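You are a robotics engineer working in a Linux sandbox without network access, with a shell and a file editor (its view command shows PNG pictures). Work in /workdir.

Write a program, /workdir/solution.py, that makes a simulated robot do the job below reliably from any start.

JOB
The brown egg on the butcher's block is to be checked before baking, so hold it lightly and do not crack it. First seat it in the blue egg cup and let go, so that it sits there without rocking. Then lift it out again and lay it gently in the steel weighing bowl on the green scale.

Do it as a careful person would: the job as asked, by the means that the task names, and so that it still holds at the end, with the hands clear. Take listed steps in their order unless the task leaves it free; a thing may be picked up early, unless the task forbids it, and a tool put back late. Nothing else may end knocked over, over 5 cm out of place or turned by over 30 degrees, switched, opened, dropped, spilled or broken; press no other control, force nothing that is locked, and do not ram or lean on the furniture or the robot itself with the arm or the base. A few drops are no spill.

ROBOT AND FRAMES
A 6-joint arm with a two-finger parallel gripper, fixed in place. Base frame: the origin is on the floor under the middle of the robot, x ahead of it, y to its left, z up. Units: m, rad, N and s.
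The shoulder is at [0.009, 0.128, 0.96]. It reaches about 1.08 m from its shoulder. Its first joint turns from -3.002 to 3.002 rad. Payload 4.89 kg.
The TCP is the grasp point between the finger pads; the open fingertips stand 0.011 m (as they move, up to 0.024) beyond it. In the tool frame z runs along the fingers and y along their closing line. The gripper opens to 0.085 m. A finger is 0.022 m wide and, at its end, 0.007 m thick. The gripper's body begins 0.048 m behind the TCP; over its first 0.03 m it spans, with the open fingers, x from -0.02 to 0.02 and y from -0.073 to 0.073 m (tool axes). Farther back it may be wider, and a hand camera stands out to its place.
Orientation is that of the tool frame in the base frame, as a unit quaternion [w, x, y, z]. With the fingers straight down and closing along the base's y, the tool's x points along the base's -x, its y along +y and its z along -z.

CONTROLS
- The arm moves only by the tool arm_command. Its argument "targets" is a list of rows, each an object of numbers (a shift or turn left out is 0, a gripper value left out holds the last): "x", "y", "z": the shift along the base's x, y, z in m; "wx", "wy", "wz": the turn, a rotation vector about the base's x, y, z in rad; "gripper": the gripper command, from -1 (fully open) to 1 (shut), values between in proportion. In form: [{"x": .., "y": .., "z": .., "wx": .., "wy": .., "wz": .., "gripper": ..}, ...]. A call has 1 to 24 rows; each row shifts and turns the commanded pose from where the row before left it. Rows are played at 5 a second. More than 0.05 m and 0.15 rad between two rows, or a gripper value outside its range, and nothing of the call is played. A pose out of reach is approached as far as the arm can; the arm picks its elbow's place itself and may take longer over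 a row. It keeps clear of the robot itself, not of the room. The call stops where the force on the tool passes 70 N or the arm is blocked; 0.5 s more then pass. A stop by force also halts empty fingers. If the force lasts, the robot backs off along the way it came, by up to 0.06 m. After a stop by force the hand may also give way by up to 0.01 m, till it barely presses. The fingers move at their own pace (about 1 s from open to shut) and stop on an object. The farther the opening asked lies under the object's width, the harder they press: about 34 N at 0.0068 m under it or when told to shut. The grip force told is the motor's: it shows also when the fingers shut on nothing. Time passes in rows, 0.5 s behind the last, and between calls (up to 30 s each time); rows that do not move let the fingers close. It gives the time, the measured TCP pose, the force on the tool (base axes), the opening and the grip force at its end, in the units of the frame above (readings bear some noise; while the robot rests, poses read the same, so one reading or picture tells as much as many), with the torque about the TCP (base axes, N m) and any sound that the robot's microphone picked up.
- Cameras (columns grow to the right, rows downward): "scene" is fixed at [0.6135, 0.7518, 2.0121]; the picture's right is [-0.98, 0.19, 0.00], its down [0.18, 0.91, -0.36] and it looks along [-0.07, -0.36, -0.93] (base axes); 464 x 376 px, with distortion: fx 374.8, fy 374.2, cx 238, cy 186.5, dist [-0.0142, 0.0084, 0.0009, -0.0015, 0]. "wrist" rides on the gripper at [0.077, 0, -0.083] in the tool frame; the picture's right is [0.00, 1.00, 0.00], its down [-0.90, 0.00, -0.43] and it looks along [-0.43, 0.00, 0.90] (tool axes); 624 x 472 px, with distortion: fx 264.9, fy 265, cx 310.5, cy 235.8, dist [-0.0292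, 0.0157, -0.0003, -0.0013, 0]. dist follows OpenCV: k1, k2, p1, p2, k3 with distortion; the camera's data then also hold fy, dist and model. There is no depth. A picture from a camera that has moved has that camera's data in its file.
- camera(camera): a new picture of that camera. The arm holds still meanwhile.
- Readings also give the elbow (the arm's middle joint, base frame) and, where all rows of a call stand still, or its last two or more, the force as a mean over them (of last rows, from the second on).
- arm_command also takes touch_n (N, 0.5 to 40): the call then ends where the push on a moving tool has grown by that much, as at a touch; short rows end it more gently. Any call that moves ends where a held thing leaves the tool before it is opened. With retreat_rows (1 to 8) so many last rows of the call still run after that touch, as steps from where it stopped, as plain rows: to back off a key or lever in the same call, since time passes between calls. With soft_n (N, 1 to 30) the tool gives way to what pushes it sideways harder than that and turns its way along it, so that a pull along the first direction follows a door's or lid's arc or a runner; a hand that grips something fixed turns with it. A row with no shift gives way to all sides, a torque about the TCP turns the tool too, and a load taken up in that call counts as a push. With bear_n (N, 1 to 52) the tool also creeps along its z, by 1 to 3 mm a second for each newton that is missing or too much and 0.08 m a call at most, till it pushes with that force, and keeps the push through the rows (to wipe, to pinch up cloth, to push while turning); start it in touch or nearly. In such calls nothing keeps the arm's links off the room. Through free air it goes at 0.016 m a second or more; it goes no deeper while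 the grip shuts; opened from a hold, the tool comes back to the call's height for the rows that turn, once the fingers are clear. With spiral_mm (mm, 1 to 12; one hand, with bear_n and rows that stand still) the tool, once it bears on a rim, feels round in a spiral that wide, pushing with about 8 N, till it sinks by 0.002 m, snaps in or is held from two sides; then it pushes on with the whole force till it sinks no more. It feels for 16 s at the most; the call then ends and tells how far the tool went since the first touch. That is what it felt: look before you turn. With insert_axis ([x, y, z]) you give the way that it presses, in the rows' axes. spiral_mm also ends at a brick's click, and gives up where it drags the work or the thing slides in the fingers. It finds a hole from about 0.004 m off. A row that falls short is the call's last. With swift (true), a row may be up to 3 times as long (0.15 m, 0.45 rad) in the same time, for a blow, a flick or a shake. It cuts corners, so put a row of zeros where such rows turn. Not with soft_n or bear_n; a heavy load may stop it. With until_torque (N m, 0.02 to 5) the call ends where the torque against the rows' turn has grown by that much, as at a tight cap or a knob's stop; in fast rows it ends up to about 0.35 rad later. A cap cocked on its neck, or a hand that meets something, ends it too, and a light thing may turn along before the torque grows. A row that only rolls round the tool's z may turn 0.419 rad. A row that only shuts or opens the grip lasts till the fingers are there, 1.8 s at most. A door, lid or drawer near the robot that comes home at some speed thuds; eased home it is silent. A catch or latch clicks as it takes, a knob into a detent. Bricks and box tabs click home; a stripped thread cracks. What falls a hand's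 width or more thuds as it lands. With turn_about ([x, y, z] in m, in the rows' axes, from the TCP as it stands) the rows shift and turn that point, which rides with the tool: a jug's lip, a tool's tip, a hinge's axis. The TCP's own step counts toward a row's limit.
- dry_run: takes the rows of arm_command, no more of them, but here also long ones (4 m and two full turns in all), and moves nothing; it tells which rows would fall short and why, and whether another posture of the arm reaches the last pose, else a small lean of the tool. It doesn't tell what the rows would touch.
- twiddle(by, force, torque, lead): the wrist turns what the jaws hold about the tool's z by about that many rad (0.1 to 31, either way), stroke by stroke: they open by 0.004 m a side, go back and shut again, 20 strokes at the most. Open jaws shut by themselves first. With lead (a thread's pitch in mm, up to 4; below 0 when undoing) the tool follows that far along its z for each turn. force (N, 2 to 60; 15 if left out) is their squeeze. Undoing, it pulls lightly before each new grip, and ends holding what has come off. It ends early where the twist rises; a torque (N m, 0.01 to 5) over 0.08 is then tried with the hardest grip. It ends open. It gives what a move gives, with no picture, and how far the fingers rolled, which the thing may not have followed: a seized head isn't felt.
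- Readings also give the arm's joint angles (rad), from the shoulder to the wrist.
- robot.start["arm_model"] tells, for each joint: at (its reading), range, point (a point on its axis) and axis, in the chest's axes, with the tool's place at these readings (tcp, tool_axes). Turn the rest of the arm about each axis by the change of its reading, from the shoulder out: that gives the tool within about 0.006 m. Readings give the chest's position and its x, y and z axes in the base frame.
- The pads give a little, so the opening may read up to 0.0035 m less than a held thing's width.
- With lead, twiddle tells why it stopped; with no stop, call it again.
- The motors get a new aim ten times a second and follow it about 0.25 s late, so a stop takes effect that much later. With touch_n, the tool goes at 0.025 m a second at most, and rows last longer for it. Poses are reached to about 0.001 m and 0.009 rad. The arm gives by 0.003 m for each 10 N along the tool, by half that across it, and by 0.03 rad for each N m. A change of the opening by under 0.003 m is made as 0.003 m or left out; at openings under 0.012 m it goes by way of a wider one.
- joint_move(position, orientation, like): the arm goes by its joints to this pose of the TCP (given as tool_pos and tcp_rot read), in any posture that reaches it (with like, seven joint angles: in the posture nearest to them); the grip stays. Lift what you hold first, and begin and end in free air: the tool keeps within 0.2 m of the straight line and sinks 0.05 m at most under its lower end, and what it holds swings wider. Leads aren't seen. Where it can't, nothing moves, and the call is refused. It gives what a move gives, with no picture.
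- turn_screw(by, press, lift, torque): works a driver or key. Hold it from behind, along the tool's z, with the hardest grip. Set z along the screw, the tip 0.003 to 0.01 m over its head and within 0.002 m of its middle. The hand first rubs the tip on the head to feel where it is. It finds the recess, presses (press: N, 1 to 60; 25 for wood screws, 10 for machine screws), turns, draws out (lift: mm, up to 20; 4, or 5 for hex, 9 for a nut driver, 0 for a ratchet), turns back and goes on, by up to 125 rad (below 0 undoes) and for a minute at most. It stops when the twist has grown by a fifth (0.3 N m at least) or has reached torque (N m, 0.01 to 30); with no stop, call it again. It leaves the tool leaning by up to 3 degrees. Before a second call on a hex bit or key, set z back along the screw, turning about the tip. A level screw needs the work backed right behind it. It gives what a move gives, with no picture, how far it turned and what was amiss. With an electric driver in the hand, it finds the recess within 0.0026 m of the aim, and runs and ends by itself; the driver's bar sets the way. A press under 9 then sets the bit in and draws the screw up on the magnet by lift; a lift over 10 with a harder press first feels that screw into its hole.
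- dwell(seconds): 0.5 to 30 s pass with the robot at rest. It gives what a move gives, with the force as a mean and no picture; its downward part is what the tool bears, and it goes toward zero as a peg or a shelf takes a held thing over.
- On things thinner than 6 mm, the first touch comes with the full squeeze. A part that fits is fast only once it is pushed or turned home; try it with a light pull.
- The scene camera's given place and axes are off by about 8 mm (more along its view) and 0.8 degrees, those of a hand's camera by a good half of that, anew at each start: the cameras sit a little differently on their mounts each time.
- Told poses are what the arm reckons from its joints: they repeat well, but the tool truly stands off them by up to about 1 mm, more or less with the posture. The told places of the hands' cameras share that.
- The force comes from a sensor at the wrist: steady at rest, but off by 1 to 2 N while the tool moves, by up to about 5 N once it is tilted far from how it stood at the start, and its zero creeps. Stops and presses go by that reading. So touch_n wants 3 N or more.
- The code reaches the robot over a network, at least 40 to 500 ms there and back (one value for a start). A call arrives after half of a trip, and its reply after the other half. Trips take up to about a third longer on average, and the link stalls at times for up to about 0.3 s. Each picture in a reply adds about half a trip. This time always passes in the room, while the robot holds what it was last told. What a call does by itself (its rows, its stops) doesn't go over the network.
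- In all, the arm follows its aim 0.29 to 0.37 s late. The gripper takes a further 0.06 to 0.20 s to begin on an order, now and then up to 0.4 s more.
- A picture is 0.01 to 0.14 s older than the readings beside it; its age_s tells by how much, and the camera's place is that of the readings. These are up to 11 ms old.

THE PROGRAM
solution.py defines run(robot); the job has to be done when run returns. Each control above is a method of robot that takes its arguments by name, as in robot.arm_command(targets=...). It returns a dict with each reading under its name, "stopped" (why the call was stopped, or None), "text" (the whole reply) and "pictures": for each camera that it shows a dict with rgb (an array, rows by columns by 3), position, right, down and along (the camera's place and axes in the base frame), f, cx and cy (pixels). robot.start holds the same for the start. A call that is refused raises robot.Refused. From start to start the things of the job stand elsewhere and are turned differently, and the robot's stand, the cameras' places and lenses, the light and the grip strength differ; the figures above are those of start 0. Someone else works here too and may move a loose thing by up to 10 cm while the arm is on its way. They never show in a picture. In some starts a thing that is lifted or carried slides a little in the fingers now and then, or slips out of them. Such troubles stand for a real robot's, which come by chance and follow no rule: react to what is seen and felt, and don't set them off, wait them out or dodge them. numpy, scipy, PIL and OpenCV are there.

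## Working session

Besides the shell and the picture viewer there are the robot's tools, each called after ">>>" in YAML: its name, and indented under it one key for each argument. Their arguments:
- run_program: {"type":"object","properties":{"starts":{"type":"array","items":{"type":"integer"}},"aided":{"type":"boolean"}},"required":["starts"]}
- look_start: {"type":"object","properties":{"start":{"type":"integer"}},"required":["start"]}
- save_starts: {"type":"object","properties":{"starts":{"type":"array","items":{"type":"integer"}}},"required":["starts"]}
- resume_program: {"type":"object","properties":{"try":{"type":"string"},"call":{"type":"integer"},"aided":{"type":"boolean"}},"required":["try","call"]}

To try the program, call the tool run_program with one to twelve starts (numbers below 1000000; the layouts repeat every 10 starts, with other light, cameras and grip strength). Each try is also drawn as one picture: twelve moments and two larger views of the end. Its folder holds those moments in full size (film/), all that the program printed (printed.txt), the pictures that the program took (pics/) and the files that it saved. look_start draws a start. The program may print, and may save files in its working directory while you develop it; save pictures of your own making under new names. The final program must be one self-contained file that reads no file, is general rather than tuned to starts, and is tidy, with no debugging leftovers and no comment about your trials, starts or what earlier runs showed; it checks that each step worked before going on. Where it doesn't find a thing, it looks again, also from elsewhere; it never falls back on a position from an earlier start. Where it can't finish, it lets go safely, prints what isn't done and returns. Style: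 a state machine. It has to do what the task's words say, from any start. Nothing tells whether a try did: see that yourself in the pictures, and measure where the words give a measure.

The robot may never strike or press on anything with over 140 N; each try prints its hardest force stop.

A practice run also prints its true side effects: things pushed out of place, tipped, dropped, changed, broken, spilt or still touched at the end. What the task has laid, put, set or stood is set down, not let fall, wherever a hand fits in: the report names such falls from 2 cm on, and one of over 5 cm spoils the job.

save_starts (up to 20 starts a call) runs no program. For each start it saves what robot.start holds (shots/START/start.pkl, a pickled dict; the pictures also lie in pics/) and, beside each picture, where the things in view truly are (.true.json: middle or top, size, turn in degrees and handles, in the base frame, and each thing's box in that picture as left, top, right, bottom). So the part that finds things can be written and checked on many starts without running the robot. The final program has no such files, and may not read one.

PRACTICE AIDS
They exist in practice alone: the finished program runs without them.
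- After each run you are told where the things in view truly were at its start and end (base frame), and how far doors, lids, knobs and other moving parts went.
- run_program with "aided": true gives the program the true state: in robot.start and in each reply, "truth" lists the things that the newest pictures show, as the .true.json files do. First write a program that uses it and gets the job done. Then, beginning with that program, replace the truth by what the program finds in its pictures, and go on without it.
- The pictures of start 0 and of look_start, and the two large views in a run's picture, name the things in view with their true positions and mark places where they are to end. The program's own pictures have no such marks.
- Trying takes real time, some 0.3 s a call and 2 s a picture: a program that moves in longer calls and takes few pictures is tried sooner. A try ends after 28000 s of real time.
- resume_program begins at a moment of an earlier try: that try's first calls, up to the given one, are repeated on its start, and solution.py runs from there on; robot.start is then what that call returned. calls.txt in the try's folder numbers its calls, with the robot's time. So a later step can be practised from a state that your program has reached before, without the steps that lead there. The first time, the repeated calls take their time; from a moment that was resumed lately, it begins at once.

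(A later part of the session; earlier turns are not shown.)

View /workdir/v/z.png

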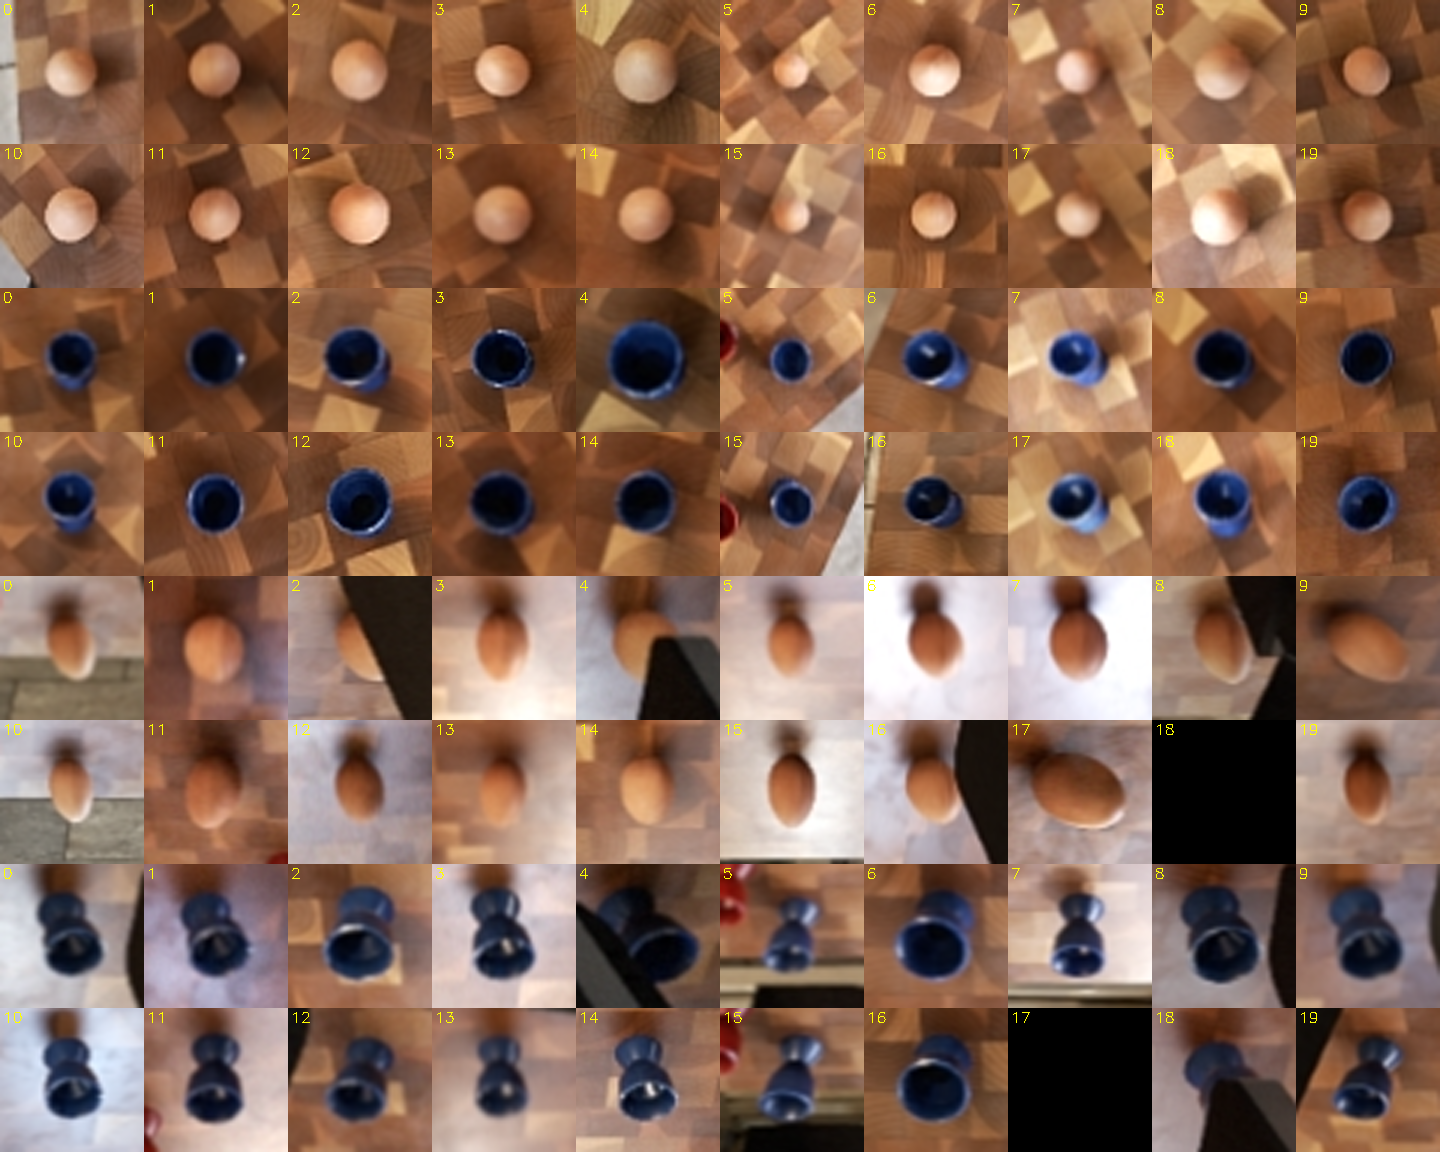

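```bash
mkdir -p /workdir/dev; cd /workdir/dev; cat > lib0.py <<'EOF'
import pickle
import numpy as np, cv2
from scipy.spatial.transform import Rotation as Rot

def rotv(v): return Rot.from_rotvec(v).as_matrix()
def qmat(q): return Rot.from_quat([q[1],q[2],q[3],q[0]]).as_matrix()

class Kin:
    def __init__(s, start):
        m=start['arm_model']
        s.q0=np.array(m['at']); s.lim=np.array(m['range'])
        C=np.array(start['chest axes']).T; o=np.array(start['chest position'])
        s.pt=np.array(m['point'])@C.T+o; s.ax=np.array(m['axis'])@C.T
        s.p0=C@np.array(m['tcp'])+o; s.R0=C@np.array(m['tool_axes']).T
    def fk(s,q):
        R=np.eye(3); t=np.zeros(3); P=[];A=[]
        for i in range(len(q)):
            P.append(R@s.pt[i]+t); A.append(R@s.ax[i])
            r=rotv(s.ax[i]*(q[i]-s.q0[i]))
            t=t+R@(s.pt[i]-r@s.pt[i]); R=R@r
        return R@s.p0+t,R@s.R0,np.array(P),np.array(A)
    def ik(s,p,R,q):
        q=np.array(q,float)
        for it in range(100):
            pp,RR,P,A=s.fk(q)
            e=np.r_[p-pp,Rot.from_matrix(R@RR.T).as_rotvec()]
            if np.abs(e).max()<1e-4: return q
            J=np.vstack([np.cross(A,pp-P).T,A.T])
            d=J.T@np.linalg.solve(J@J.T+1e-4*np.eye(6),e)
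            q+=d*min(1,0.4/np.abs(d).max())
        return None

def tool_rot(heading,tilt,over=True):
    h=np.array([np.cos(heading),np.sin(heading),0]); up=np.array([0,0,1.])
    z=h*np.sin(tilt)-up*np.cos(tilt); x=h*np.cos(tilt)+up*np.sin(tilt)
    if not over: x=-x
    return np.c_[x,np.cross(z,x),z]

def grip_cmd(w): return float(np.clip(1-2*w/0.085,-1,1))

class Arm:
    def __init__(s,robot):
        s.r=robot; s.last=robot.start; s.n=0; s.log=[]
        s.kin=Kin(robot.start)
    @property
    def p(s): return np.array(s.last['tool_pos'])
    @property
    def R(s): return qmat(s.last['tcp_rot'])
    def show(s,tag):
        l=s.last
        print(tag,'t',l['time'],l['tool_pos'],l['tcp_rot'],'F',l['wrist_force'],'M',l['moment'],'gap',l['finger_gap'],'gf',l['gripper_force'],'q',l['joint angles'],l['stopped'],list(l.get('pictures',{}).keys()))
    def cmd(s,rows,**k):
        s.last=s.r.arm_command(targets=rows,**k); return s.last
    def go(s,p,R=None,step=0.035,turn=0.13,**k):
        R=s.R if R is None else R
        d=np.array(p)-s.p; w=Rot.from_matrix(R@s.R.T).as_rotvec()
        n=max(1,int(np.ceil(max(np.linalg.norm(d)/step,np.linalg.norm(w)/turn))))
        row=dict(zip(['x','y','z','wx','wy','wz'],map(float,np.r_[d,w]/n)))
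        while n>0:
            s.cmd([row]*min(n,24),**k); n-=24
            if s.last['stopped']: break
    def grip(s,w,rows=1):
        s.cmd([{'gripper':grip_cmd(w)}]+[{}]*rows)
    def pic(s,tag,cam='wrist'):
        r=s.r.camera(camera=cam)
        s.log.append((tag,cam,r))
        pickle.dump(s.log,open('log.pkl','wb'))
        return r
EOF
python3 - <<'EOF'
from lib0 import *
d=pickle.load(open('../shots/0/start.pkl','rb'))
k=Kin(d); print(k.fk(k.q0)[:2])
for p in [(0.939,0.489,0.96),(0.971,0.086,0.99),(0.549,0.013,0.99),(0.475,0.715,1.18),(0.475,0.715,1.28)]:
    az=np.arctan2(p[1],p[0]-.06)
    for tilt in (0,15,30,45):
        for dh in (0,10):
            R=tool_rot(az+np.radians(dh),np.radians(tilt))
            q=k.q0.copy(); q[6]=-3
            q=k.ik(np.array(p),R,q)
            print(p,tilt,dh,None if q is None else q.round(2))
EOF
```

```text
(array([0.3044038, 0.2406218, 1.3486   ]), array([[-9.9999972e-01, -1.1000000e-03,  3.0012000e-04],
       [-1.1000000e-03,  9.9999972e-01, -2.9988000e-04],
       [-3.0000000e-04, -3.0000000e-04, -1.0000000e+00]]))
(0.939, 0.489, 0.96) 0 0 None
(0.939, 0.489, 0.96) 0 10 None
(0.939, 0.489, 0.96) 15 0 None
(0.939, 0.489, 0.96) 15 10 None
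(0.939, 0.489, 0.96) 30 0 [ 0.36  1.2   0.    0.36  2.07  1.49 -3.27]
(0.939, 0.489, 0.96) 30 10 [ 0.33  1.21  0.    0.34  2.04  1.4  -3.45]
(0.939, 0.489, 0.96) 45 0 [ 0.35  1.08  0.    0.75  2.61  1.46 -3.26]
(0.939, 0.489, 0.96) 45 10 [ 0.31  1.08  0.    0.75  2.57  1.31 -3.41]
(0.971, 0.086, 0.99) 0 0 None
(0.971, 0.086, 0.99) 0 10 None
(0.971, 0.086, 0.99) 15 0 [-0.06  0.98  0.    0.58  1.82  1.53 -3.29]
(0.971, 0.086, 0.99) 15 10 [-0.08  0.98  0.    0.58  1.81  1.48 -3.48]
(0.971, 0.086, 0.99) 30 0 [-0.08  0.84  0.    0.98  2.33  1.49 -3.29]
(0.971, 0.086, 0.99) 30 10 [-0.1   0.84  0.    0.97  2.3   1.39 -3.47]
(0.971, 0.086, 0.99) 45 0 [-0.09  0.8   0.    1.2   2.78  1.44 -3.27]
(0.971, 0.086, 0.99) 45 10 [-0.13  0.8   0.    1.2   2.74  1.3  -3.43]
(0.549, 0.013, 0.99) 0 0 [-0.25  0.02  0.    1.95  1.97  1.57 -3.42]
(0.549, 0.013, 0.99) 0 10 [-0.25  0.02  0.    1.95  1.97  1.57 -3.59]
(0.549, 0.013, 0.99) 15 0 [-0.29 -0.09  0.    2.15  2.31  1.49 -3.45]
(0.549, 0.013, 0.99) 15 10 [-0.32 -0.09  0.    2.14  2.28  1.44 -3.65]
(0.549, 0.013, 0.99) 30 0 [-0.35 -0.15  0.    2.34  2.68  1.39 -3.47]
(0.549, 0.013, 0.99) 30 10 [-0.4  -0.16  0.    2.33  2.62  1.28 -3.68]
(0.549, 0.013, 0.99) 45 0 [-0.41 -0.12  0.    2.52  3.13  1.27 -3.46]
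(0.549, 0.013, 0.99) 45 10 [-0.5  -0.14  0.    2.51  3.02  1.1  -3.68]
(0.475, 0.715, 1.18) 0 0 None
(0.475, 0.715, 1.18) 0 10 None
(0.475, 0.715, 1.18) 15 0 [ 0.87  0.71  0.    0.58  1.55  1.53 -3.31]
(0.475, 0.715, 1.18) 15 10 [ 0.85  0.72  0.    0.57  1.53  1.48 -3.49]
(0.475, 0.715, 1.18) 30 0 [ 0.85  0.53  0.    1.01  2.05  1.48 -3.31]
(0.475, 0.715, 1.18) 30 10 [ 0.82  0.53  0.    1.    2.02  1.38 -3.49]
(0.475, 0.715, 1.18) 45 0 [ 0.84  0.45  0.    1.28  2.5   1.43 -3.29]
(0.475, 0.715, 1.18) 45 10 [ 0.79  0.45  0.    1.28  2.46  1.28 -3.45]
(0.475, 0.715, 1.28) 0 0 None
(0.475, 0.715, 1.28) 0 10 None
(0.475, 0.715, 1.28) 15 0 None
(0.475, 0.715, 1.28) 15 10 None
(0.475, 0.715, 1.28) 30 0 [ 0.85  0.59  0.    0.66  1.76  1.48 -3.31]
(0.475, 0.715, 1.28) 30 10 [ 0.82  0.59  0.    0.64  1.72  1.38 -3.49]
(0.475, 0.715, 1.28) 45 0 [ 0.84  0.44  0.    1.04  2.25  1.43 -3.29]
(0.475, 0.715, 1.28) 45 10 [ 0.79  0.44  0.    1.03  2.21  1.28 -3.45]
```

```bash
cd /workdir/dev; cat > exp1.py <<'EOF'

def run(robot):
    a=Arm(robot)
    T={t['name']:t for t in robot.start['truth']}
    print(robot.start['truth'])
    egg=np.array(T['egg']['centre']); cup=np.array(T['egg cup']['centre']); bowl=np.array(T['scale bowl']['top'])
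    az=lambda p: np.arctan2(p[1],p[0]-.06)
    D=np.radians
    a.go([0.55,0.25,1.30],tool_rot(D(120),0)); a.show('a'); print(a.last['text']); a.pic('s1')
    a.go([0.60,0.25,1.28],tool_rot(D(40),D(25))); a.show('b'); a.pic('s2')
    R=tool_rot(az(bowl)+D(10),D(35))
    a.go(bowl+[0,-0.15,0.2],R); a.show('bowl'); a.pic('b1')
    a.go(bowl+[-0.01,-0.02,0.15],R); a.show('bowl'); a.pic('b2')
    a.go([0.55,0.3,1.30],tool_rot(D(40),D(25)))
    R=tool_rot(az(cup)+D(10),D(30))
    a.go(cup+[0,0,0.15],R); a.show('cup'); a.pic('c1')
    a.go(cup+[0,0,0.07],R); a.show('cup'); a.pic('c2')
    R=tool_rot(az(cup)+D(10),D(0))
    a.go(cup+[0,0,0.07],R); a.show('cup'); a.pic('c3')
    a.go(cup+[0,0,0.15],R)
    R=tool_rot(az(egg)+D(10),D(30))
    a.go(egg+[0,0,0.15],R); a.show('egg'); a.pic('e1')
    a.go(egg+[0,0,0.07],R); a.show('egg'); a.pic('e2')
    R=tool_rot(az(egg)+D(10),D(0))
    a.go(egg+[0,0,0.07],R); a.show('egg'); a.pic('e3')
    a.grip(0.06); a.show('g'); 
    a.go(egg+[0,0,0.012],R,step=0.01); a.show('egg'); r=a.pic('e4'); print(r['truth'])
    for w in (0.046,0.045,0.044,0.0435,0.043,0.0425,0.042,0.041,0.040):
        a.grip(0.052,2); a.show('open')
        a.grip(w,3); a.show('w %.4f'%w)
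    r=a.pic('e5'); print(r['truth'])
    a.grip(0.052,2); a.grip(0.0425,3); a.show('hold')
    a.go(a.p+[0,0,0.005],R,step=0.005); a.cmd([{}]*3); a.show('lift')
    a.go(a.p+[0,0,0.06],R,step=0.01); a.cmd([{}]*3); a.show('lift')
    r=a.pic('h1'); print(r['truth'])
    a.go([cup[0],cup[1],a.p[2]],R,step=0.02); a.show('over'); r=a.pic('h2'); print(r['truth'])
    a.go([cup[0],cup[1],0.97],R,step=0.003,touch_n=3); a.show('down'); print(a.last['text']); r=a.pic('h3'); print(r['truth'])
    a.cmd([{}]*3); a.show('rest')
    a.grip(0.055,3); a.show('rel'); r=a.pic('h4'); print(r['truth'])
    a.go(a.p+[0,0,0.06],R,step=0.01); r=a.pic('h5'); print(r['truth'])
EOF
cat lib0.py exp1.py > ../solution.py
```

```text
(no output)
```

>>> run_program:
  starts: [1]
  aided: true

```text
start 1: the program ran to its end; ended at 87 s after 60 calls; force stops 0; side effects: none; picture: runs/002_start1/film.png
truly, at the start (base frame, m): egg middle [0.602, 0.223, 0.948], turned -107.0 degrees; egg cup middle [0.648, 0.34, 0.944], turned 153.0 degrees; scale bowl top [0.375, 0.715, 1.14], turned 98.0 degrees
truly, at the end (base frame, m): egg middle [0.561, 0.217, 0.94], turned -58.0 degrees; egg cup middle [0.648, 0.34, 0.944], turned 153.0 degrees; scale bowl top [0.375, 0.715, 1.14], turned 98.0 degrees; egg cup middle [0.741, 0.27, 0.944], turned 90.0 degrees; flapjack middle [0.416, 0.425, 0.937], turned 75.0 degrees; flapjack middle [0.427, 0.479, 0.937], turned 81.0 degrees; clear food box lid middle [0.4, 0.485, 0.968], turned 78.0 degrees; flapjack middle [0.439, 0.534, 0.937], turned 78.0 degrees; dark green cloth middle [0.37, 0.439, 0.961], its own corners [[0.433, 0.322, 0.923], [0.476, 0.534, 0.975], [0.328, 0.564, 0.943], [0.27, 0.354, 0.926]],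 84% lying open; clear food box middle [0.4, 0.485, 0.944], turned 78.0 degrees; espresso mode dial middle [0.71, 0.744, 1.167], turned to 0.0 degrees (shut 0.0, open 120.0)
truly, parts that move: group lock lever turns from 0 (shut) to 80 (open) degrees: 0.3 at the start, 0.3 to 0.3 on the way, 0.3 at the end; espresso mode dial turns from 0 (shut) to 120 (open) degrees: 0 at the start, 0 to 0 on the way, 0 at the end; processor whisk turns from 0 (shut) to 360 (open) degrees: 0 at the start, 0 to 0 on the way, 0 at the end; food processor dial turns from 0 (shut) to 120 (open) degrees: 0 at the start, 0 to 0 on the way, 0 at the end
 [0.4, 0.485, 0.944], 'size': [0.19, 0.125, 0.048], 'yaw': 78.0, 'tilt': 0, 'foot_top_z': [0.92, 0.968]}, {'name': 'dark green cloth', 'centre': [0.37, 0.439, 0.961], 'corners': [[0.27, 0.354, 0.926], [0.433, 0.322, 0.923], [0.476, 0.534, 0.975], [0.328, 0.564, 0.943]], 'top_z': 0.978, 'own_corners': [[0.433, 0.322, 0.923], [0.476, 0.534, 0.975], [0.328, 0.564, 0.943], [0.27, 0.354, 0.926]], 'lies_open': 0.84}, {'name': 'flapjack', 'centre': [0.372, 0.491, 0.937], 'size': [0.048, 0.047, 0.026], 'yaw': 75.0, 'tilt': 0, 'foot_top_z': [0.924, 0.95]}, {'name': 'espresso mode dial', 'centre': [0.71, 0.744, 1.167], 'handles': [[0.715, 0.74, 1.167]], 'moves': 'turns', 'axis': [-0.73, 0.68, 0.0], 'pivot': [0.703, 0.751, 1.167], 'now': 0.0, 'shut_open': [0.0, 120.0]}]
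[{'name': 'egg', 'centre': [0.561, 0.217, 0.94], 'size': [0.043, 0.043, 0.057], 'yaw': -58.0, 'tilt': 92, 'foot_top_z': [0.912, 0.968]}, {'name': 'egg cup', 'centre': [0.648, 0.34, 0.944], 'size': [0.048, 0.047, 0.048], 'yaw': 153.0, 'tilt': 0, 'foot_top_z': [0.92, 0.968]}, {'name': 'scale bowl', 'top': [0.375, 0.715, 1.14], 'size': [0.08, 0.08], 'yaw': 98.0}, {'name': 'egg cup', 'centre': [0.741, 0.27, 0.944], 'size': [0.048, 0.047, 0.048], 'yaw': 90.0, 'tilt': 0, 'foot_top_z': [0.92, 0.968]}, {'name': 'flapjack', 'centre': [0.416, 0.425, 0.937], 'size': [0.048, 0.047, 0.026], 'yaw': 75.0, 'tilt': 0, 'foot_top_z': [0.924, 0.95]}, {'name': 'flapjack', 'centre': [0.427, 0.479, 0.937], 'size': [0.048, 0.047, 0.026], 'yaw': 81.0, 'tilt': 0, 'foot_top_z': [0.924, 0.95]}, {'name': 'clear food box lid', 'centre': [0.4, 0.485, 0.968], 'size': [0.2, 0.135, 0.008], 'yaw': 78.0, 'tilt': 0, 'foot_top_z': [0.964, 0.972]}, {'name': 'flapjack', 'centre': [0.439, 0.534, 0.937], 'size': [0.048, 0.047, 0.026], 'yaw': 78.0, 'tilt': 0, 'foot_top_z': [0.924, 0.95]}, {'name': 'dark green cloth', 'centre': [0.37, 0.439, 0.961], 'corners': [[0.27, 0.354, 0.926], [0.433, 0.322, 0.923], [0.476, 0.534, 0.975], [0.328, 0.564, 0.943]], 'top_z': 0.978, 'own_corners': [[0.433, 0.322, 0.923], [0.476, 0.534, 0.975], [0.328, 0.564, 0.943], [0.27, 0.354, 0.926]], 'lies_open': 0.84}, {'name': 'clear food box', 'centre': [0.4, 0.485, 0.944], 'size': [0.19, 0.125, 0.048], 'yaw': 78.0, 'tilt': 0, 'foot_top_z': [0.92, 0.968]}, {'name': 'espresso mode dial', 'centre': [0.71, 0.744, 1.167], 'handles': [[0.715, 0.74, 1.167]], 'moves': 'turns', 'axis': [-0.73, 0.68, 0.0], 'pivot': [0.703, 0.751, 1.167], 'now': 0.0, 'shut_open': [0.0, 120.0]}]
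```

```bash
cd /workdir/runs/002_start1; ls . pics film | head -60; python3 - <<'EOF'
import ast
for l in open('printed.txt'):
    if l.startswith('[{'):
        for t in ast.literal_eval(l):
            if t['name']=='egg': print('   EGG',t['centre'],t['tilt'])
    else: print(l.rstrip()[:220].split(" q [")[0])
EOF
```

```text
.:
calls.txt
film
film.png
log.pkl
pics
printed.txt
solution.py

film:
00_0s.png
01_6s.png
02_17s.png
03_23s.png
04_34s.png
05_39s.png
06_51s.png
07_57s.png
08_68s.png
09_74s.png
10_87s.png
11_87s.png

pics:
000_scene.json
000_scene.png
000_wrist.json
000_wrist.png
002_wrist.json
002_wrist.png
005_wrist.json
005_wrist.png
007_wrist.json
007_wrist.png
010_wrist.json
010_wrist.png
014_wrist.json
014_wrist.png
016_wrist.json
016_wrist.png
018_wrist.json
018_wrist.png
022_wrist.json
022_wrist.png
024_wrist.json
024_wrist.png
027_wrist.json
027_wrist.png
030_wrist.json
030_wrist.png
055_wrist.json
055_wrist.png
064_wrist.json
064_wrist.png
066_wrist.json
066_wrist.png
069_wrist.json
069_wrist.png
072_wrist.json
072_wrist.png
   EGG [0.602, 0.223, 0.948] 0
a t 2.5 [0.5505, 0.2499, 1.2995] [-0.001, 0.501, 0.866, 0.0] F [-0.1, -0.6, -0.2] M [0.08, -0.01, 0.01] gap 0.0851 gf 0.1
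time: 2.5
tool_pos: [0.5505, 0.2499, 1.2995]
tcp_rot: [-0.001, 0.501, 0.866, 0.0]
wrist_force: [-0.1, -0.6, -0.2]
moment: [0.08, -0.01, 0.01]
finger_gap: 0.0851
gripper_force: 0.1
joint angles: [0.225, 0.185, 0.0, 0.953, 1.138, 1.569, 1.272]
elbow: [0.1351, 0.0241, 1.378]
joints allow a turn about the tool's z of: [1.745, -4.189]
chest position: [-0.0001, -0.0001, 0.9599]
chest axes: [[1.0, 0.0, 0.0001], [0.0, 1.0, 0.0001], [-0.0001, -0.0001, 1.0]]
b t 6.0 [0.5992, 0.2499, 1.2807] [-0.074, 0.918, 0.334, 0.203] F [2.2, -0.1, -1.2] M [0.06, 0.24, 0.11] gap 0.0851 gf 0.1
bowl t 9.6 [0.3752, 0.5655, 1.3395] [-0.186, 0.751, 0.589, 0.236] F [3.0, -0.7, -1.2] M [0.15, 0.32, 0.27] gap 0.0851 gf 0.0
bowl t 11.5 [0.3652, 0.695, 1.2896] [-0.186, 0.75, 0.589, 0.238] F [3.5, -0.5, -1.0] M [0.1, 0.36, 0.31] gap 0.0851 gf 0.0
cup t 17.4 [0.6484, 0.3403, 1.0926] [-0.084, 0.908, 0.331, 0.242] F [2.9, -0.3, -1.9] M [0.11, 0.25, 0.17] gap 0.0851 gf 0.0
cup t 19.0 [0.6476, 0.34, 1.014] [-0.09, 0.907, 0.33, 0.244] F [2.7, 0.0, -1.6] M [0.07, 0.28, 0.16] gap 0.0851 gf 0.0
cup t 21.1 [0.6487, 0.3401, 1.015] [-0.001, 0.939, 0.345, -0.001] F [-0.2, -0.2, 0.1] M [0.01, -0.03, 0.01] gap 0.0851 gf 0.0
egg t 24.5 [0.6015, 0.2223, 1.0972] [-0.074, 0.927, 0.271, 0.25] F [2.7, -0.3, -2.4] M [0.13, 0.22, 0.14] gap 0.0851 gf 0.1
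egg t 26.1 [0.6017, 0.2234, 1.0173] [-0.07, 0.928, 0.268, 0.249] F [2.8, 0.3, -2.1] M [0.03, 0.24, 0.12] gap 0.0851 gf 0.1
egg t 28.2 [0.6023, 0.2225, 1.0191] [0.002, 0.961, 0.277, 0.0] F [0.2, -0.4, 0.2] M [0.05, 0.04, 0.0] gap 0.0851 gf 0.0
g t 30.0 [0.6024, 0.2225, 1.0189] [0.001, 0.961, 0.277, -0.001] F [-0.2, 0.0, 0.2] M [0.01, -0.02, -0.01] gap 0.0605 gf 0.0
egg t 32.0 [0.6015, 0.2231, 0.9599] [-0.002, 0.959, 0.282, 0.002] F [0.2, -0.4, 0.6] M [0.07, 0.04, 0.01] gap 0.0605 gf 0.0
   EGG [0.602, 0.223, 0.948] 0
open t 33.8 [0.6015, 0.223, 0.9601] [-0.002, 0.96, 0.282, 0.002] F [-0.4, -0.5, 0.4] M [0.07, -0.05, 0.02] gap 0.0525 gf 0.2
w 0.0460 t 35.6 [0.6015, 0.223, 0.9601] [-0.002, 0.96, 0.282, 0.002] F [-0.1, -0.3, 0.1] M [0.05, -0.01, 0.01] gap 0.0465 gf 0.1
open t 37.1 [0.6015, 0.223, 0.9601] [-0.002, 0.96, 0.282, 0.002] F [-0.3, -0.1, 0.6] M [0.01, -0.04, 0.0] gap 0.0525 gf 0.1
w 0.0450 t 39.1 [0.6015, 0.223, 0.9601] [-0.002, 0.96, 0.282, 0.002] F [0.2, -0.3, 0.2] M [0.04, 0.03, 0.01] gap 0.0451 gf 0.0
open t 40.7 [0.6015, 0.223, 0.9601] [-0.002, 0.96, 0.282, 0.002] F [-0.1, -0.3, 0.5] M [0.04, 0.0, 0.01] gap 0.0525 gf 0.1
w 0.0440 t 42.5 [0.6015, 0.223, 0.9601] [-0.002, 0.96, 0.282, 0.002] F [-0.1, -0.5, 0.5] M [0.07, 0.01, 0.01] gap 0.0444 gf 0.1
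open t 44.0 [0.6015, 0.223, 0.9601] [-0.002, 0.96, 0.282, 0.002] F [0.4, -0.3, 0.5] M [0.05, 0.06, 0.01] gap 0.0525 gf 0.1
w 0.0435 t 46.0 [0.6015, 0.223, 0.9601] [-0.002, 0.96, 0.282, 0.002] F [-0.2, -0.6, 0.4] M [0.1, -0.02, 0.02] gap 0.043 gf 0.0
open t 47.6 [0.6015, 0.223, 0.9601] [-0.002, 0.96, 0.282, 0.002] F [0.0, -0.4, 0.2] M [0.05, 0.03, 0.01] gap 0.0525 gf 0.0
w 0.0430 t 49.4 [0.6015, 0.223, 0.9601] [-0.002, 0.96, 0.282, 0.002] F [-0.3, -0.3, 0.5] M [0.04, -0.03, 0.01] gap 0.043 gf 0.0
open t 51.1 [0.6015, 0.223, 0.9601] [-0.002, 0.96, 0.282, 0.002] F [0.0, -0.2, 0.5] M [0.04, 0.0, 0.01] gap 0.0525 gf 0.1
w 0.0425 t 52.9 [0.6015, 0.223, 0.9601] [-0.002, 0.96, 0.282, 0.002] F [-0.1, -0.5, 0.4] M [0.08, 0.0, 0.01] gap 0.0423 gf 0.1
open t 54.5 [0.6015, 0.223, 0.9601] [-0.002, 0.96, 0.282, 0.002] F [-0.1, -0.3, 0.6] M [0.06, 0.0, 0.01] gap 0.0525 gf 0.0
w 0.0420 t 56.7 [0.6016, 0.2231, 0.9602] [-0.002, 0.96, 0.282, 0.002] F [0.2, 0.1, 0.7] M [0.02, 0.01, 0.0] gap 0.0423 gf 0.6
open t 58.5 [0.6016, 0.2231, 0.9602] [0.001, 0.96, 0.281, -0.001] F [-0.5, -0.4, 0.0] M [0.05, -0.07, 0.01] gap 0.0525 gf 0.0
w 0.0410 t 60.4 [0.6016, 0.2232, 0.9602] [0.001, 0.96, 0.281, -0.001] F [0.1, -0.2, 0.6] M [0.05, -0.01, 0.0] gap 0.0413 gf 0.0
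open t 62.2 [0.6016, 0.2232, 0.9602] [0.001, 0.96, 0.281, -0.001] F [-0.3, -0.8, 0.0] M [0.1, -0.03, 0.01] gap 0.0525 gf 0.0
w 0.0400 t 64.2 [0.6016, 0.2232, 0.9602] [0.001, 0.96, 0.281, -0.001] F [-0.2, -0.2, 0.2] M [0.02, -0.04, 0.02] gap 0.0403 gf 0.0
   EGG [0.561, 0.217, 0.94] 92
hold t 68.5 [0.6016, 0.2232, 0.9602] [0.001, 0.96, 0.281, -0.001] F [0.0, -0.4, 0.2] M [0.06, 0.0, 0.02] gap 0.0423 gf 0.1
lift t 71.0 [0.6015, 0.2233, 0.9647] [-0.002, 0.961, 0.277, 0.002] F [-0.2, 0.4, 0.2] M [-0.07, 0.0, 0.0] gap 0.0423 gf 0.0
lift t 74.4 [0.6014, 0.2232, 1.0247] [0.001, 0.961, 0.277, -0.001] F [-0.3, -0.1, -1.0] M [0.01, -0.03, -0.02] gap 0.0423 gf 0.1
   EGG [0.561, 0.217, 0.94] 92
over t 76.8 [0.6487, 0.341, 1.0244] [0.002, 0.96, 0.281, -0.001] F [-0.2, -0.2, -0.1] M [0.04, -0.03, 0.01] gap 0.0423 gf 0.1
   EGG [0.561, 0.217, 0.94] 92
down t 80.6 [0.649, 0.3393, 0.9902] [0.001, 0.96, 0.281, -0.001] F [0.4, 0.0, 1.0] M [0.02, 0.04, 0.01] gap 0.0423 gf 0.1
time: 80.6
tool_pos: [0.649, 0.3393, 0.9902]
tcp_rot: [0.001, 0.96, 0.281, -0.001]
wrist_force: [0.4, 0.0, 1.0]
moment: [0.02, 0.04, 0.01]
finger_gap: 0.0423
gripper_force: 0.1
joint angles: [0.325, 0.463, 0.0, 1.386, 1.848, 1.573, 2.896]
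elbow: [0.2379, 0.0669, 1.34]
joints allow a turn about the tool's z of: [0.175, -5.934]
chest position: [0.0, -0.0, 0.9599]
chest axes: [[1.0, 0.0, 0.0], [0.0, 1.0, 0.0], [0.0, 0.0, 1.0]]
stopped in row 14: the force on the tool changed by as much as was asked; the commanded pose now lies on the row's line, as far along as the tool got
   EGG [0.561, 0.217, 0.94] 92
rest t 82.2 [0.649, 0.3393, 0.9902] [0.001, 0.96, 0.281, -0.001] F [-0.2, -0.2, 0.7] M [0.03, -0.01, 0.01] gap 0.0423 gf 0.0
rel t 84.2 [0.649, 0.3393, 0.9902] [0.001, 0.96, 0.281, -0.001] F [0.1, 0.0, 0.5] M [-0.01, 0.03, 0.02] gap 0.0553 gf 0.1
   EGG [0.561, 0.217, 0.94] 92
   EGG [0.561, 0.217, 0.94] 92
```

View /workdir/runs/002_start1/film.png

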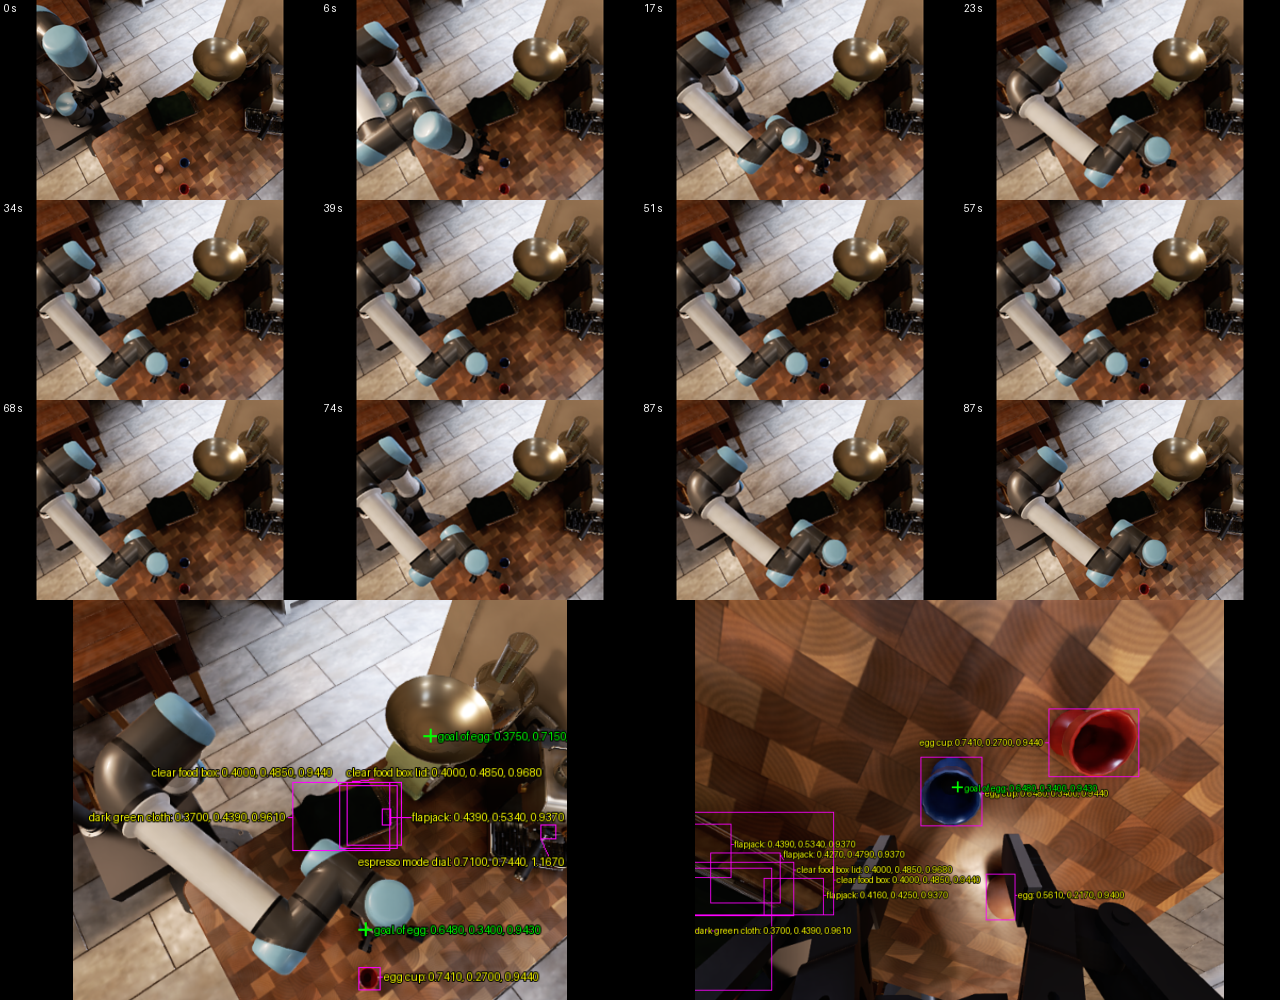

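```bash
cd /workdir/dev; cat > mont.py <<'EOF'
import sys,cv2,numpy as np,os
def mont(ims,cols,out,scale=1):
    h=max(i.shape[0] for i in ims); w=max(i.shape[1] for i in ims)
    ims=[cv2.copyMakeBorder(i,0,h-i.shape[0],0,w-i.shape[1],0) for i in ims]
    while len(ims)%cols: ims.append(ims[0]*0)
    m=np.vstack([np.hstack(ims[i:i+cols]) for i in range(0,len(ims),cols)])
    if scale!=1: m=cv2.resize(m,None,fx=scale,fy=scale,interpolation=cv2.INTER_AREA if scale<1 else cv2.INTER_CUBIC)
    cv2.imwrite(out,m)
if __name__=='__main__':
    cols=int(sys.argv[1]); sc=float(sys.argv[2]); ims=[]
    for f in sys.argv[3:]:
        im=cv2.imread(f); cv2.putText(im,os.path.basename(f)[:-4],(5,22),0,.7,(0,255,255),2); ims.append(im)
    mont(ims,cols,'/workdir/v/m.png',sc)
EOF
cd ../runs/002_start1/pics; python3 /workdir/dev/mont.py 3 0.9 002_wrist.png 005_wrist.png 007_wrist.png 010_wrist.png 014_wrist.png 016_wrist.png 018_wrist.png 022_wrist.png 024_wrist.png 027_wrist.png 030_wrist.png 055_wrist.png
```

```text
(no output)
```

View /workdir/v/m.png

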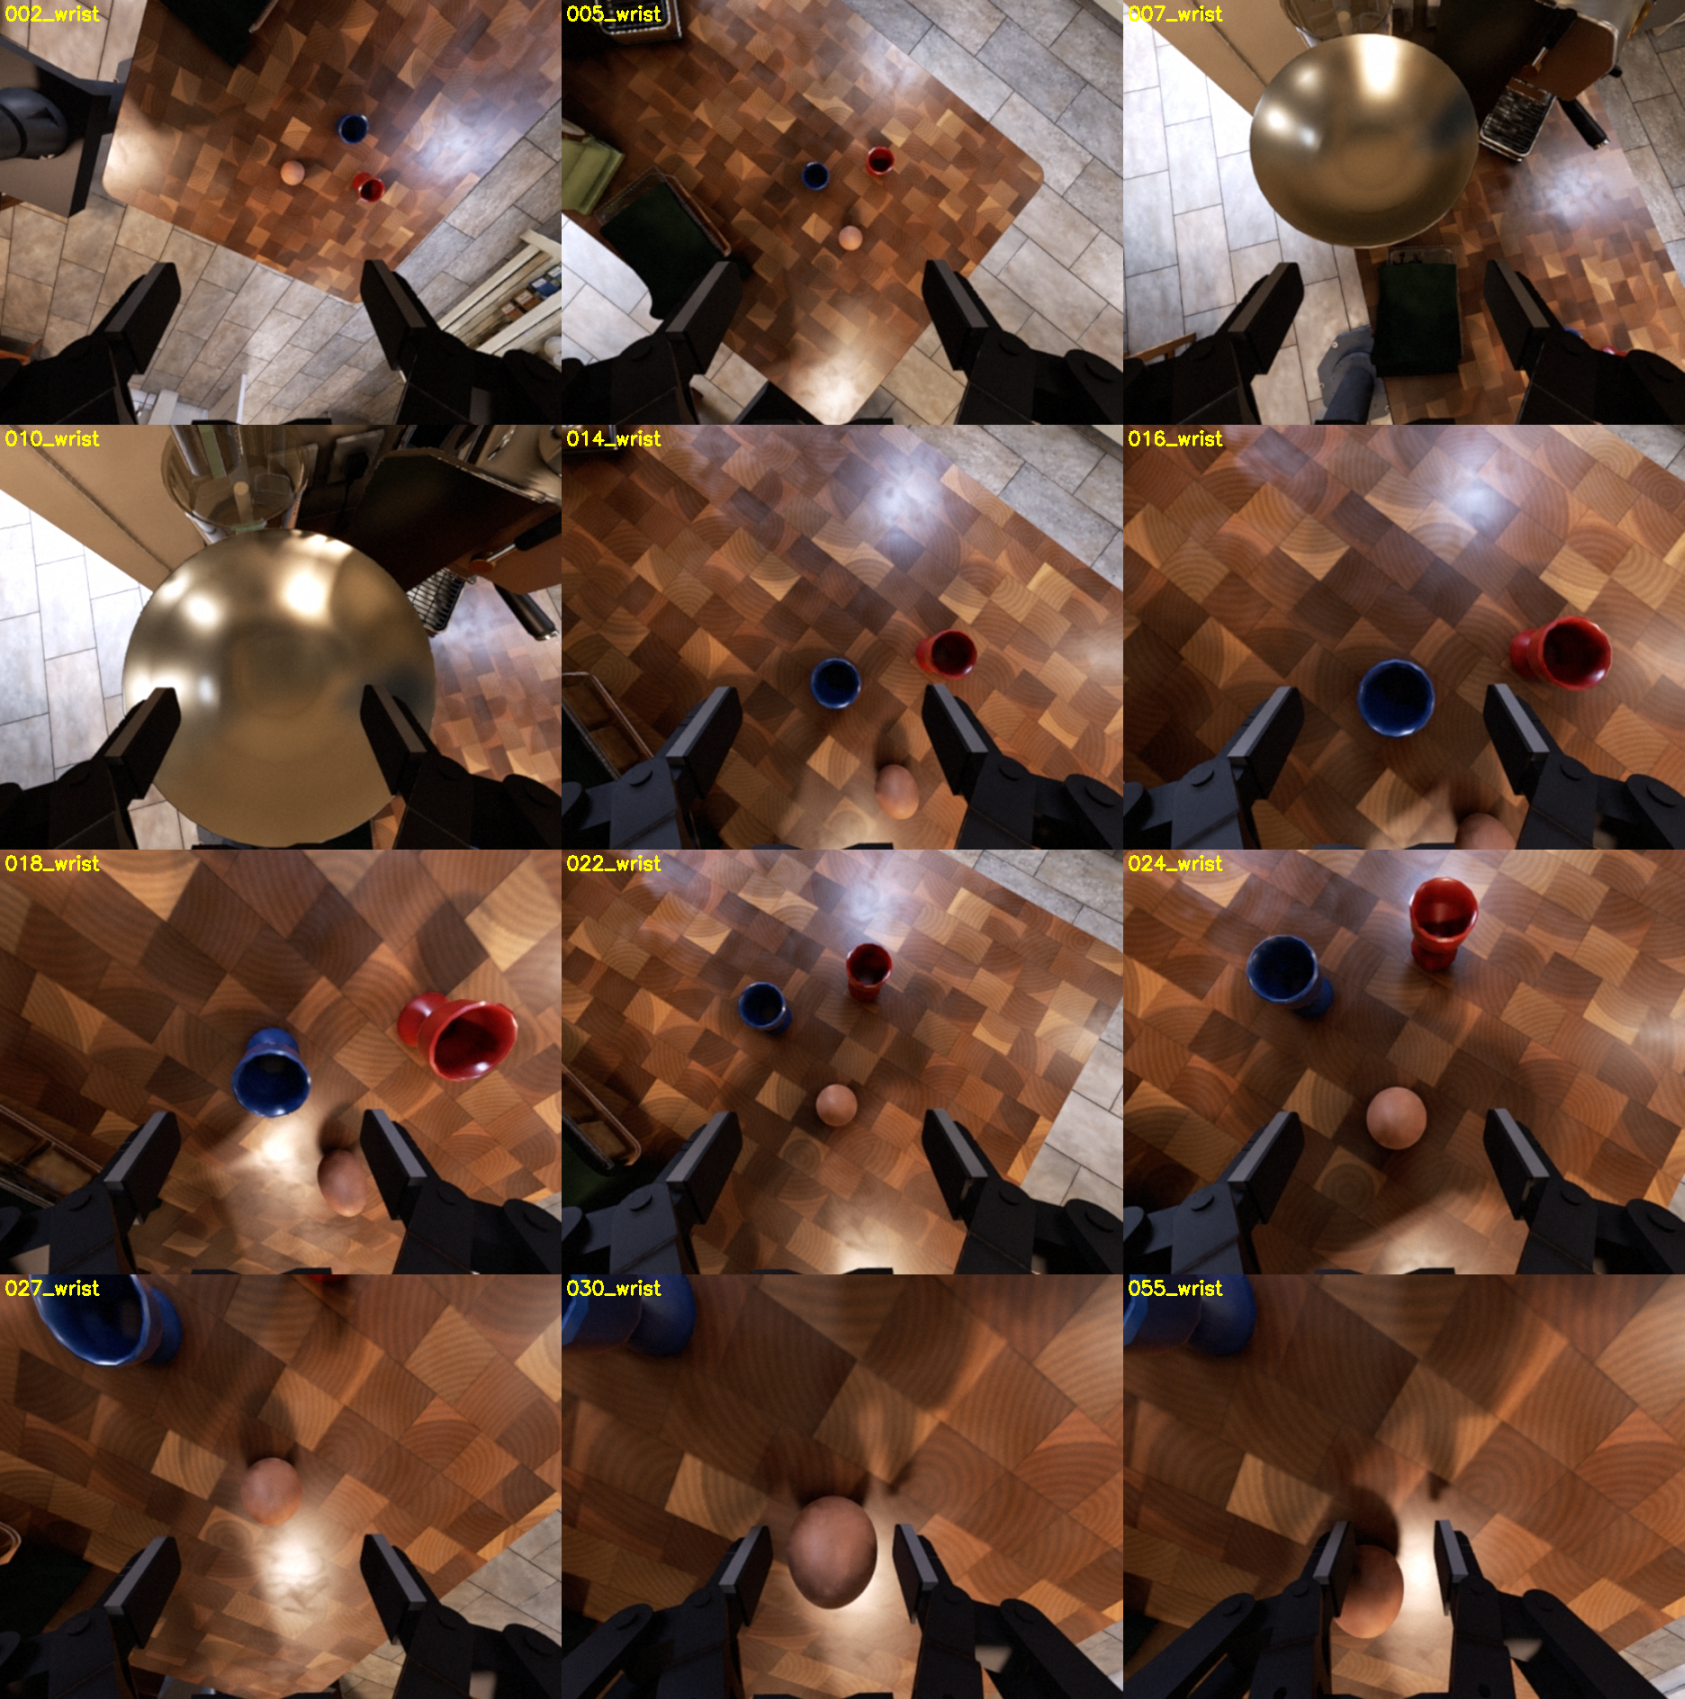

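```bash
cd /workdir/dev; cat > exp2.py <<'EOF'

def run(robot):
    a=Arm(robot)
    T={t['name']:t for t in robot.start['truth']}
    egg=np.array(T['egg']['centre']); cup=np.array(T['egg cup']['centre']); bowl=np.array(T['scale bowl']['top'])
    W,tilt,tip={602:(0.041,0,0.946),692:(0.040,0,0.946),759:(0.039,0,0.948),696:(0.037,0,0.946),741:(0.030,0,0.946),939:(0.040,32,0.944)}[round(egg[0]*1000)]
    print('W',W,tilt,tip)
    az=lambda p: np.arctan2(p[1],p[0]-.06)
    D=np.radians
    def tr(tag,near=None):
        r=a.pic(tag)
        for t in r['truth']:
            if t['name']=='egg' or (t['name']=='egg cup' and np.linalg.norm(np.array(t['centre'])-cup)<.05): print('    ',tag,t['name'],t['centre'],t['tilt'],t['foot_top_z'])
    def exact(p,R,**k):
        a.go(p,R,**k); a.go(p,R)
    a.go([0.55,0.25,1.30],tool_rot(D(120),0))
    a.go([0.60,0.25,1.28],tool_rot(D(40),D(25)))
    th=D(tilt)
    low=np.array([0,0,0.022*np.cos(th)+0.011*np.sin(th)])
    def off(R): # TCP minus the lowest corner of the pads
        return -(R[:,2]*0.022-R[:,0]*(0.008 if tilt else 0))*np.array([1,1,0])+low
    R=tool_rot(az(egg)+D(10),th)
    g=np.r_[egg[:2],tip]+off(R)
    a.go(g-R[:,2]*0.08,R); a.grip(0.062)
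    exact(g,R,step=0.015); a.show('at'); tr('at')
    a.grip(0.048,1); a.grip(W,3); a.show('grip'); tr('grip')
    a.go(g+[0,0,0.055],R,step=0.01); a.cmd([{}]*3); a.show('lift'); tr('lift')
    R=tool_rot(az(cup)+D(10),th)
    c=np.r_[cup[:2],tip]+off(R)
    exact(c+[0,0,0.055],R,step=0.025); a.show('over'); tr('over')
    a.go(c+[0,0,0.034],R,step=0.01)
    a.go(c+[0,0,0.018],R,step=0.001,touch_n=3); a.show('down'); a.cmd([{}]*3); a.show('rest'); tr('down')
    a.grip(0.056,3); a.show('rel'); tr('rel')
    a.go(a.p+[0,0,0.06],R,step=0.01); tr('up')
    if tilt: 
        th=0; tilt=0; low=np.array([0,0,.022]); R=tool_rot(az(cup)+D(10),0)
    c=np.r_[cup[:2],0.9695]+off(R)
    a.go(c+[0,0,.05],R); exact(c,R,step=0.01); a.show('at2')
    a.grip(0.048,1); a.grip(W,3); a.show('grip2'); tr('grip2')
    a.go(a.p+[0,0,0.06],R,step=0.01); a.cmd([{}]*3); a.show('lift2'); tr('lift2')
    R=tool_rot(az(bowl)+D(10),D(30))
    a.go([0.6,0.35,1.29],R,step=0.03); a.show('high')
    a.go(bowl+[-0.007,-0.008,0.135],R,step=0.03); a.show('bowl'); tr('bowl')
    a.go(bowl+[-0.007,-0.008,0.06],R,step=0.015)
    a.go(bowl+[-0.007,-0.008,0.025],R,step=0.002,touch_n=3); a.show('down'); a.cmd([{}]*3); a.show('rest'); tr('down')
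    a.grip(0.06,3); a.show('rel'); tr('rel')
    a.go(bowl+[-0.007,-0.008,0.135],R,step=0.015); tr('up')
EOF
cat lib0.py exp2.py > ../solution.py
cat > pr.sh <<'EOF'
#!/bin/bash
for d in "$@"; do echo "== $d"; sed -e 's/ M \[[^]]*\]//' -e 's/ q \[[^]]*\]//' -e 's/\] \[[^]]*\] F/] F/' -e 's/ None \[\]//' $d/printed.txt | cut -c1-150; done
EOF
chmod +x pr.sh
```

```text
(no output)
```

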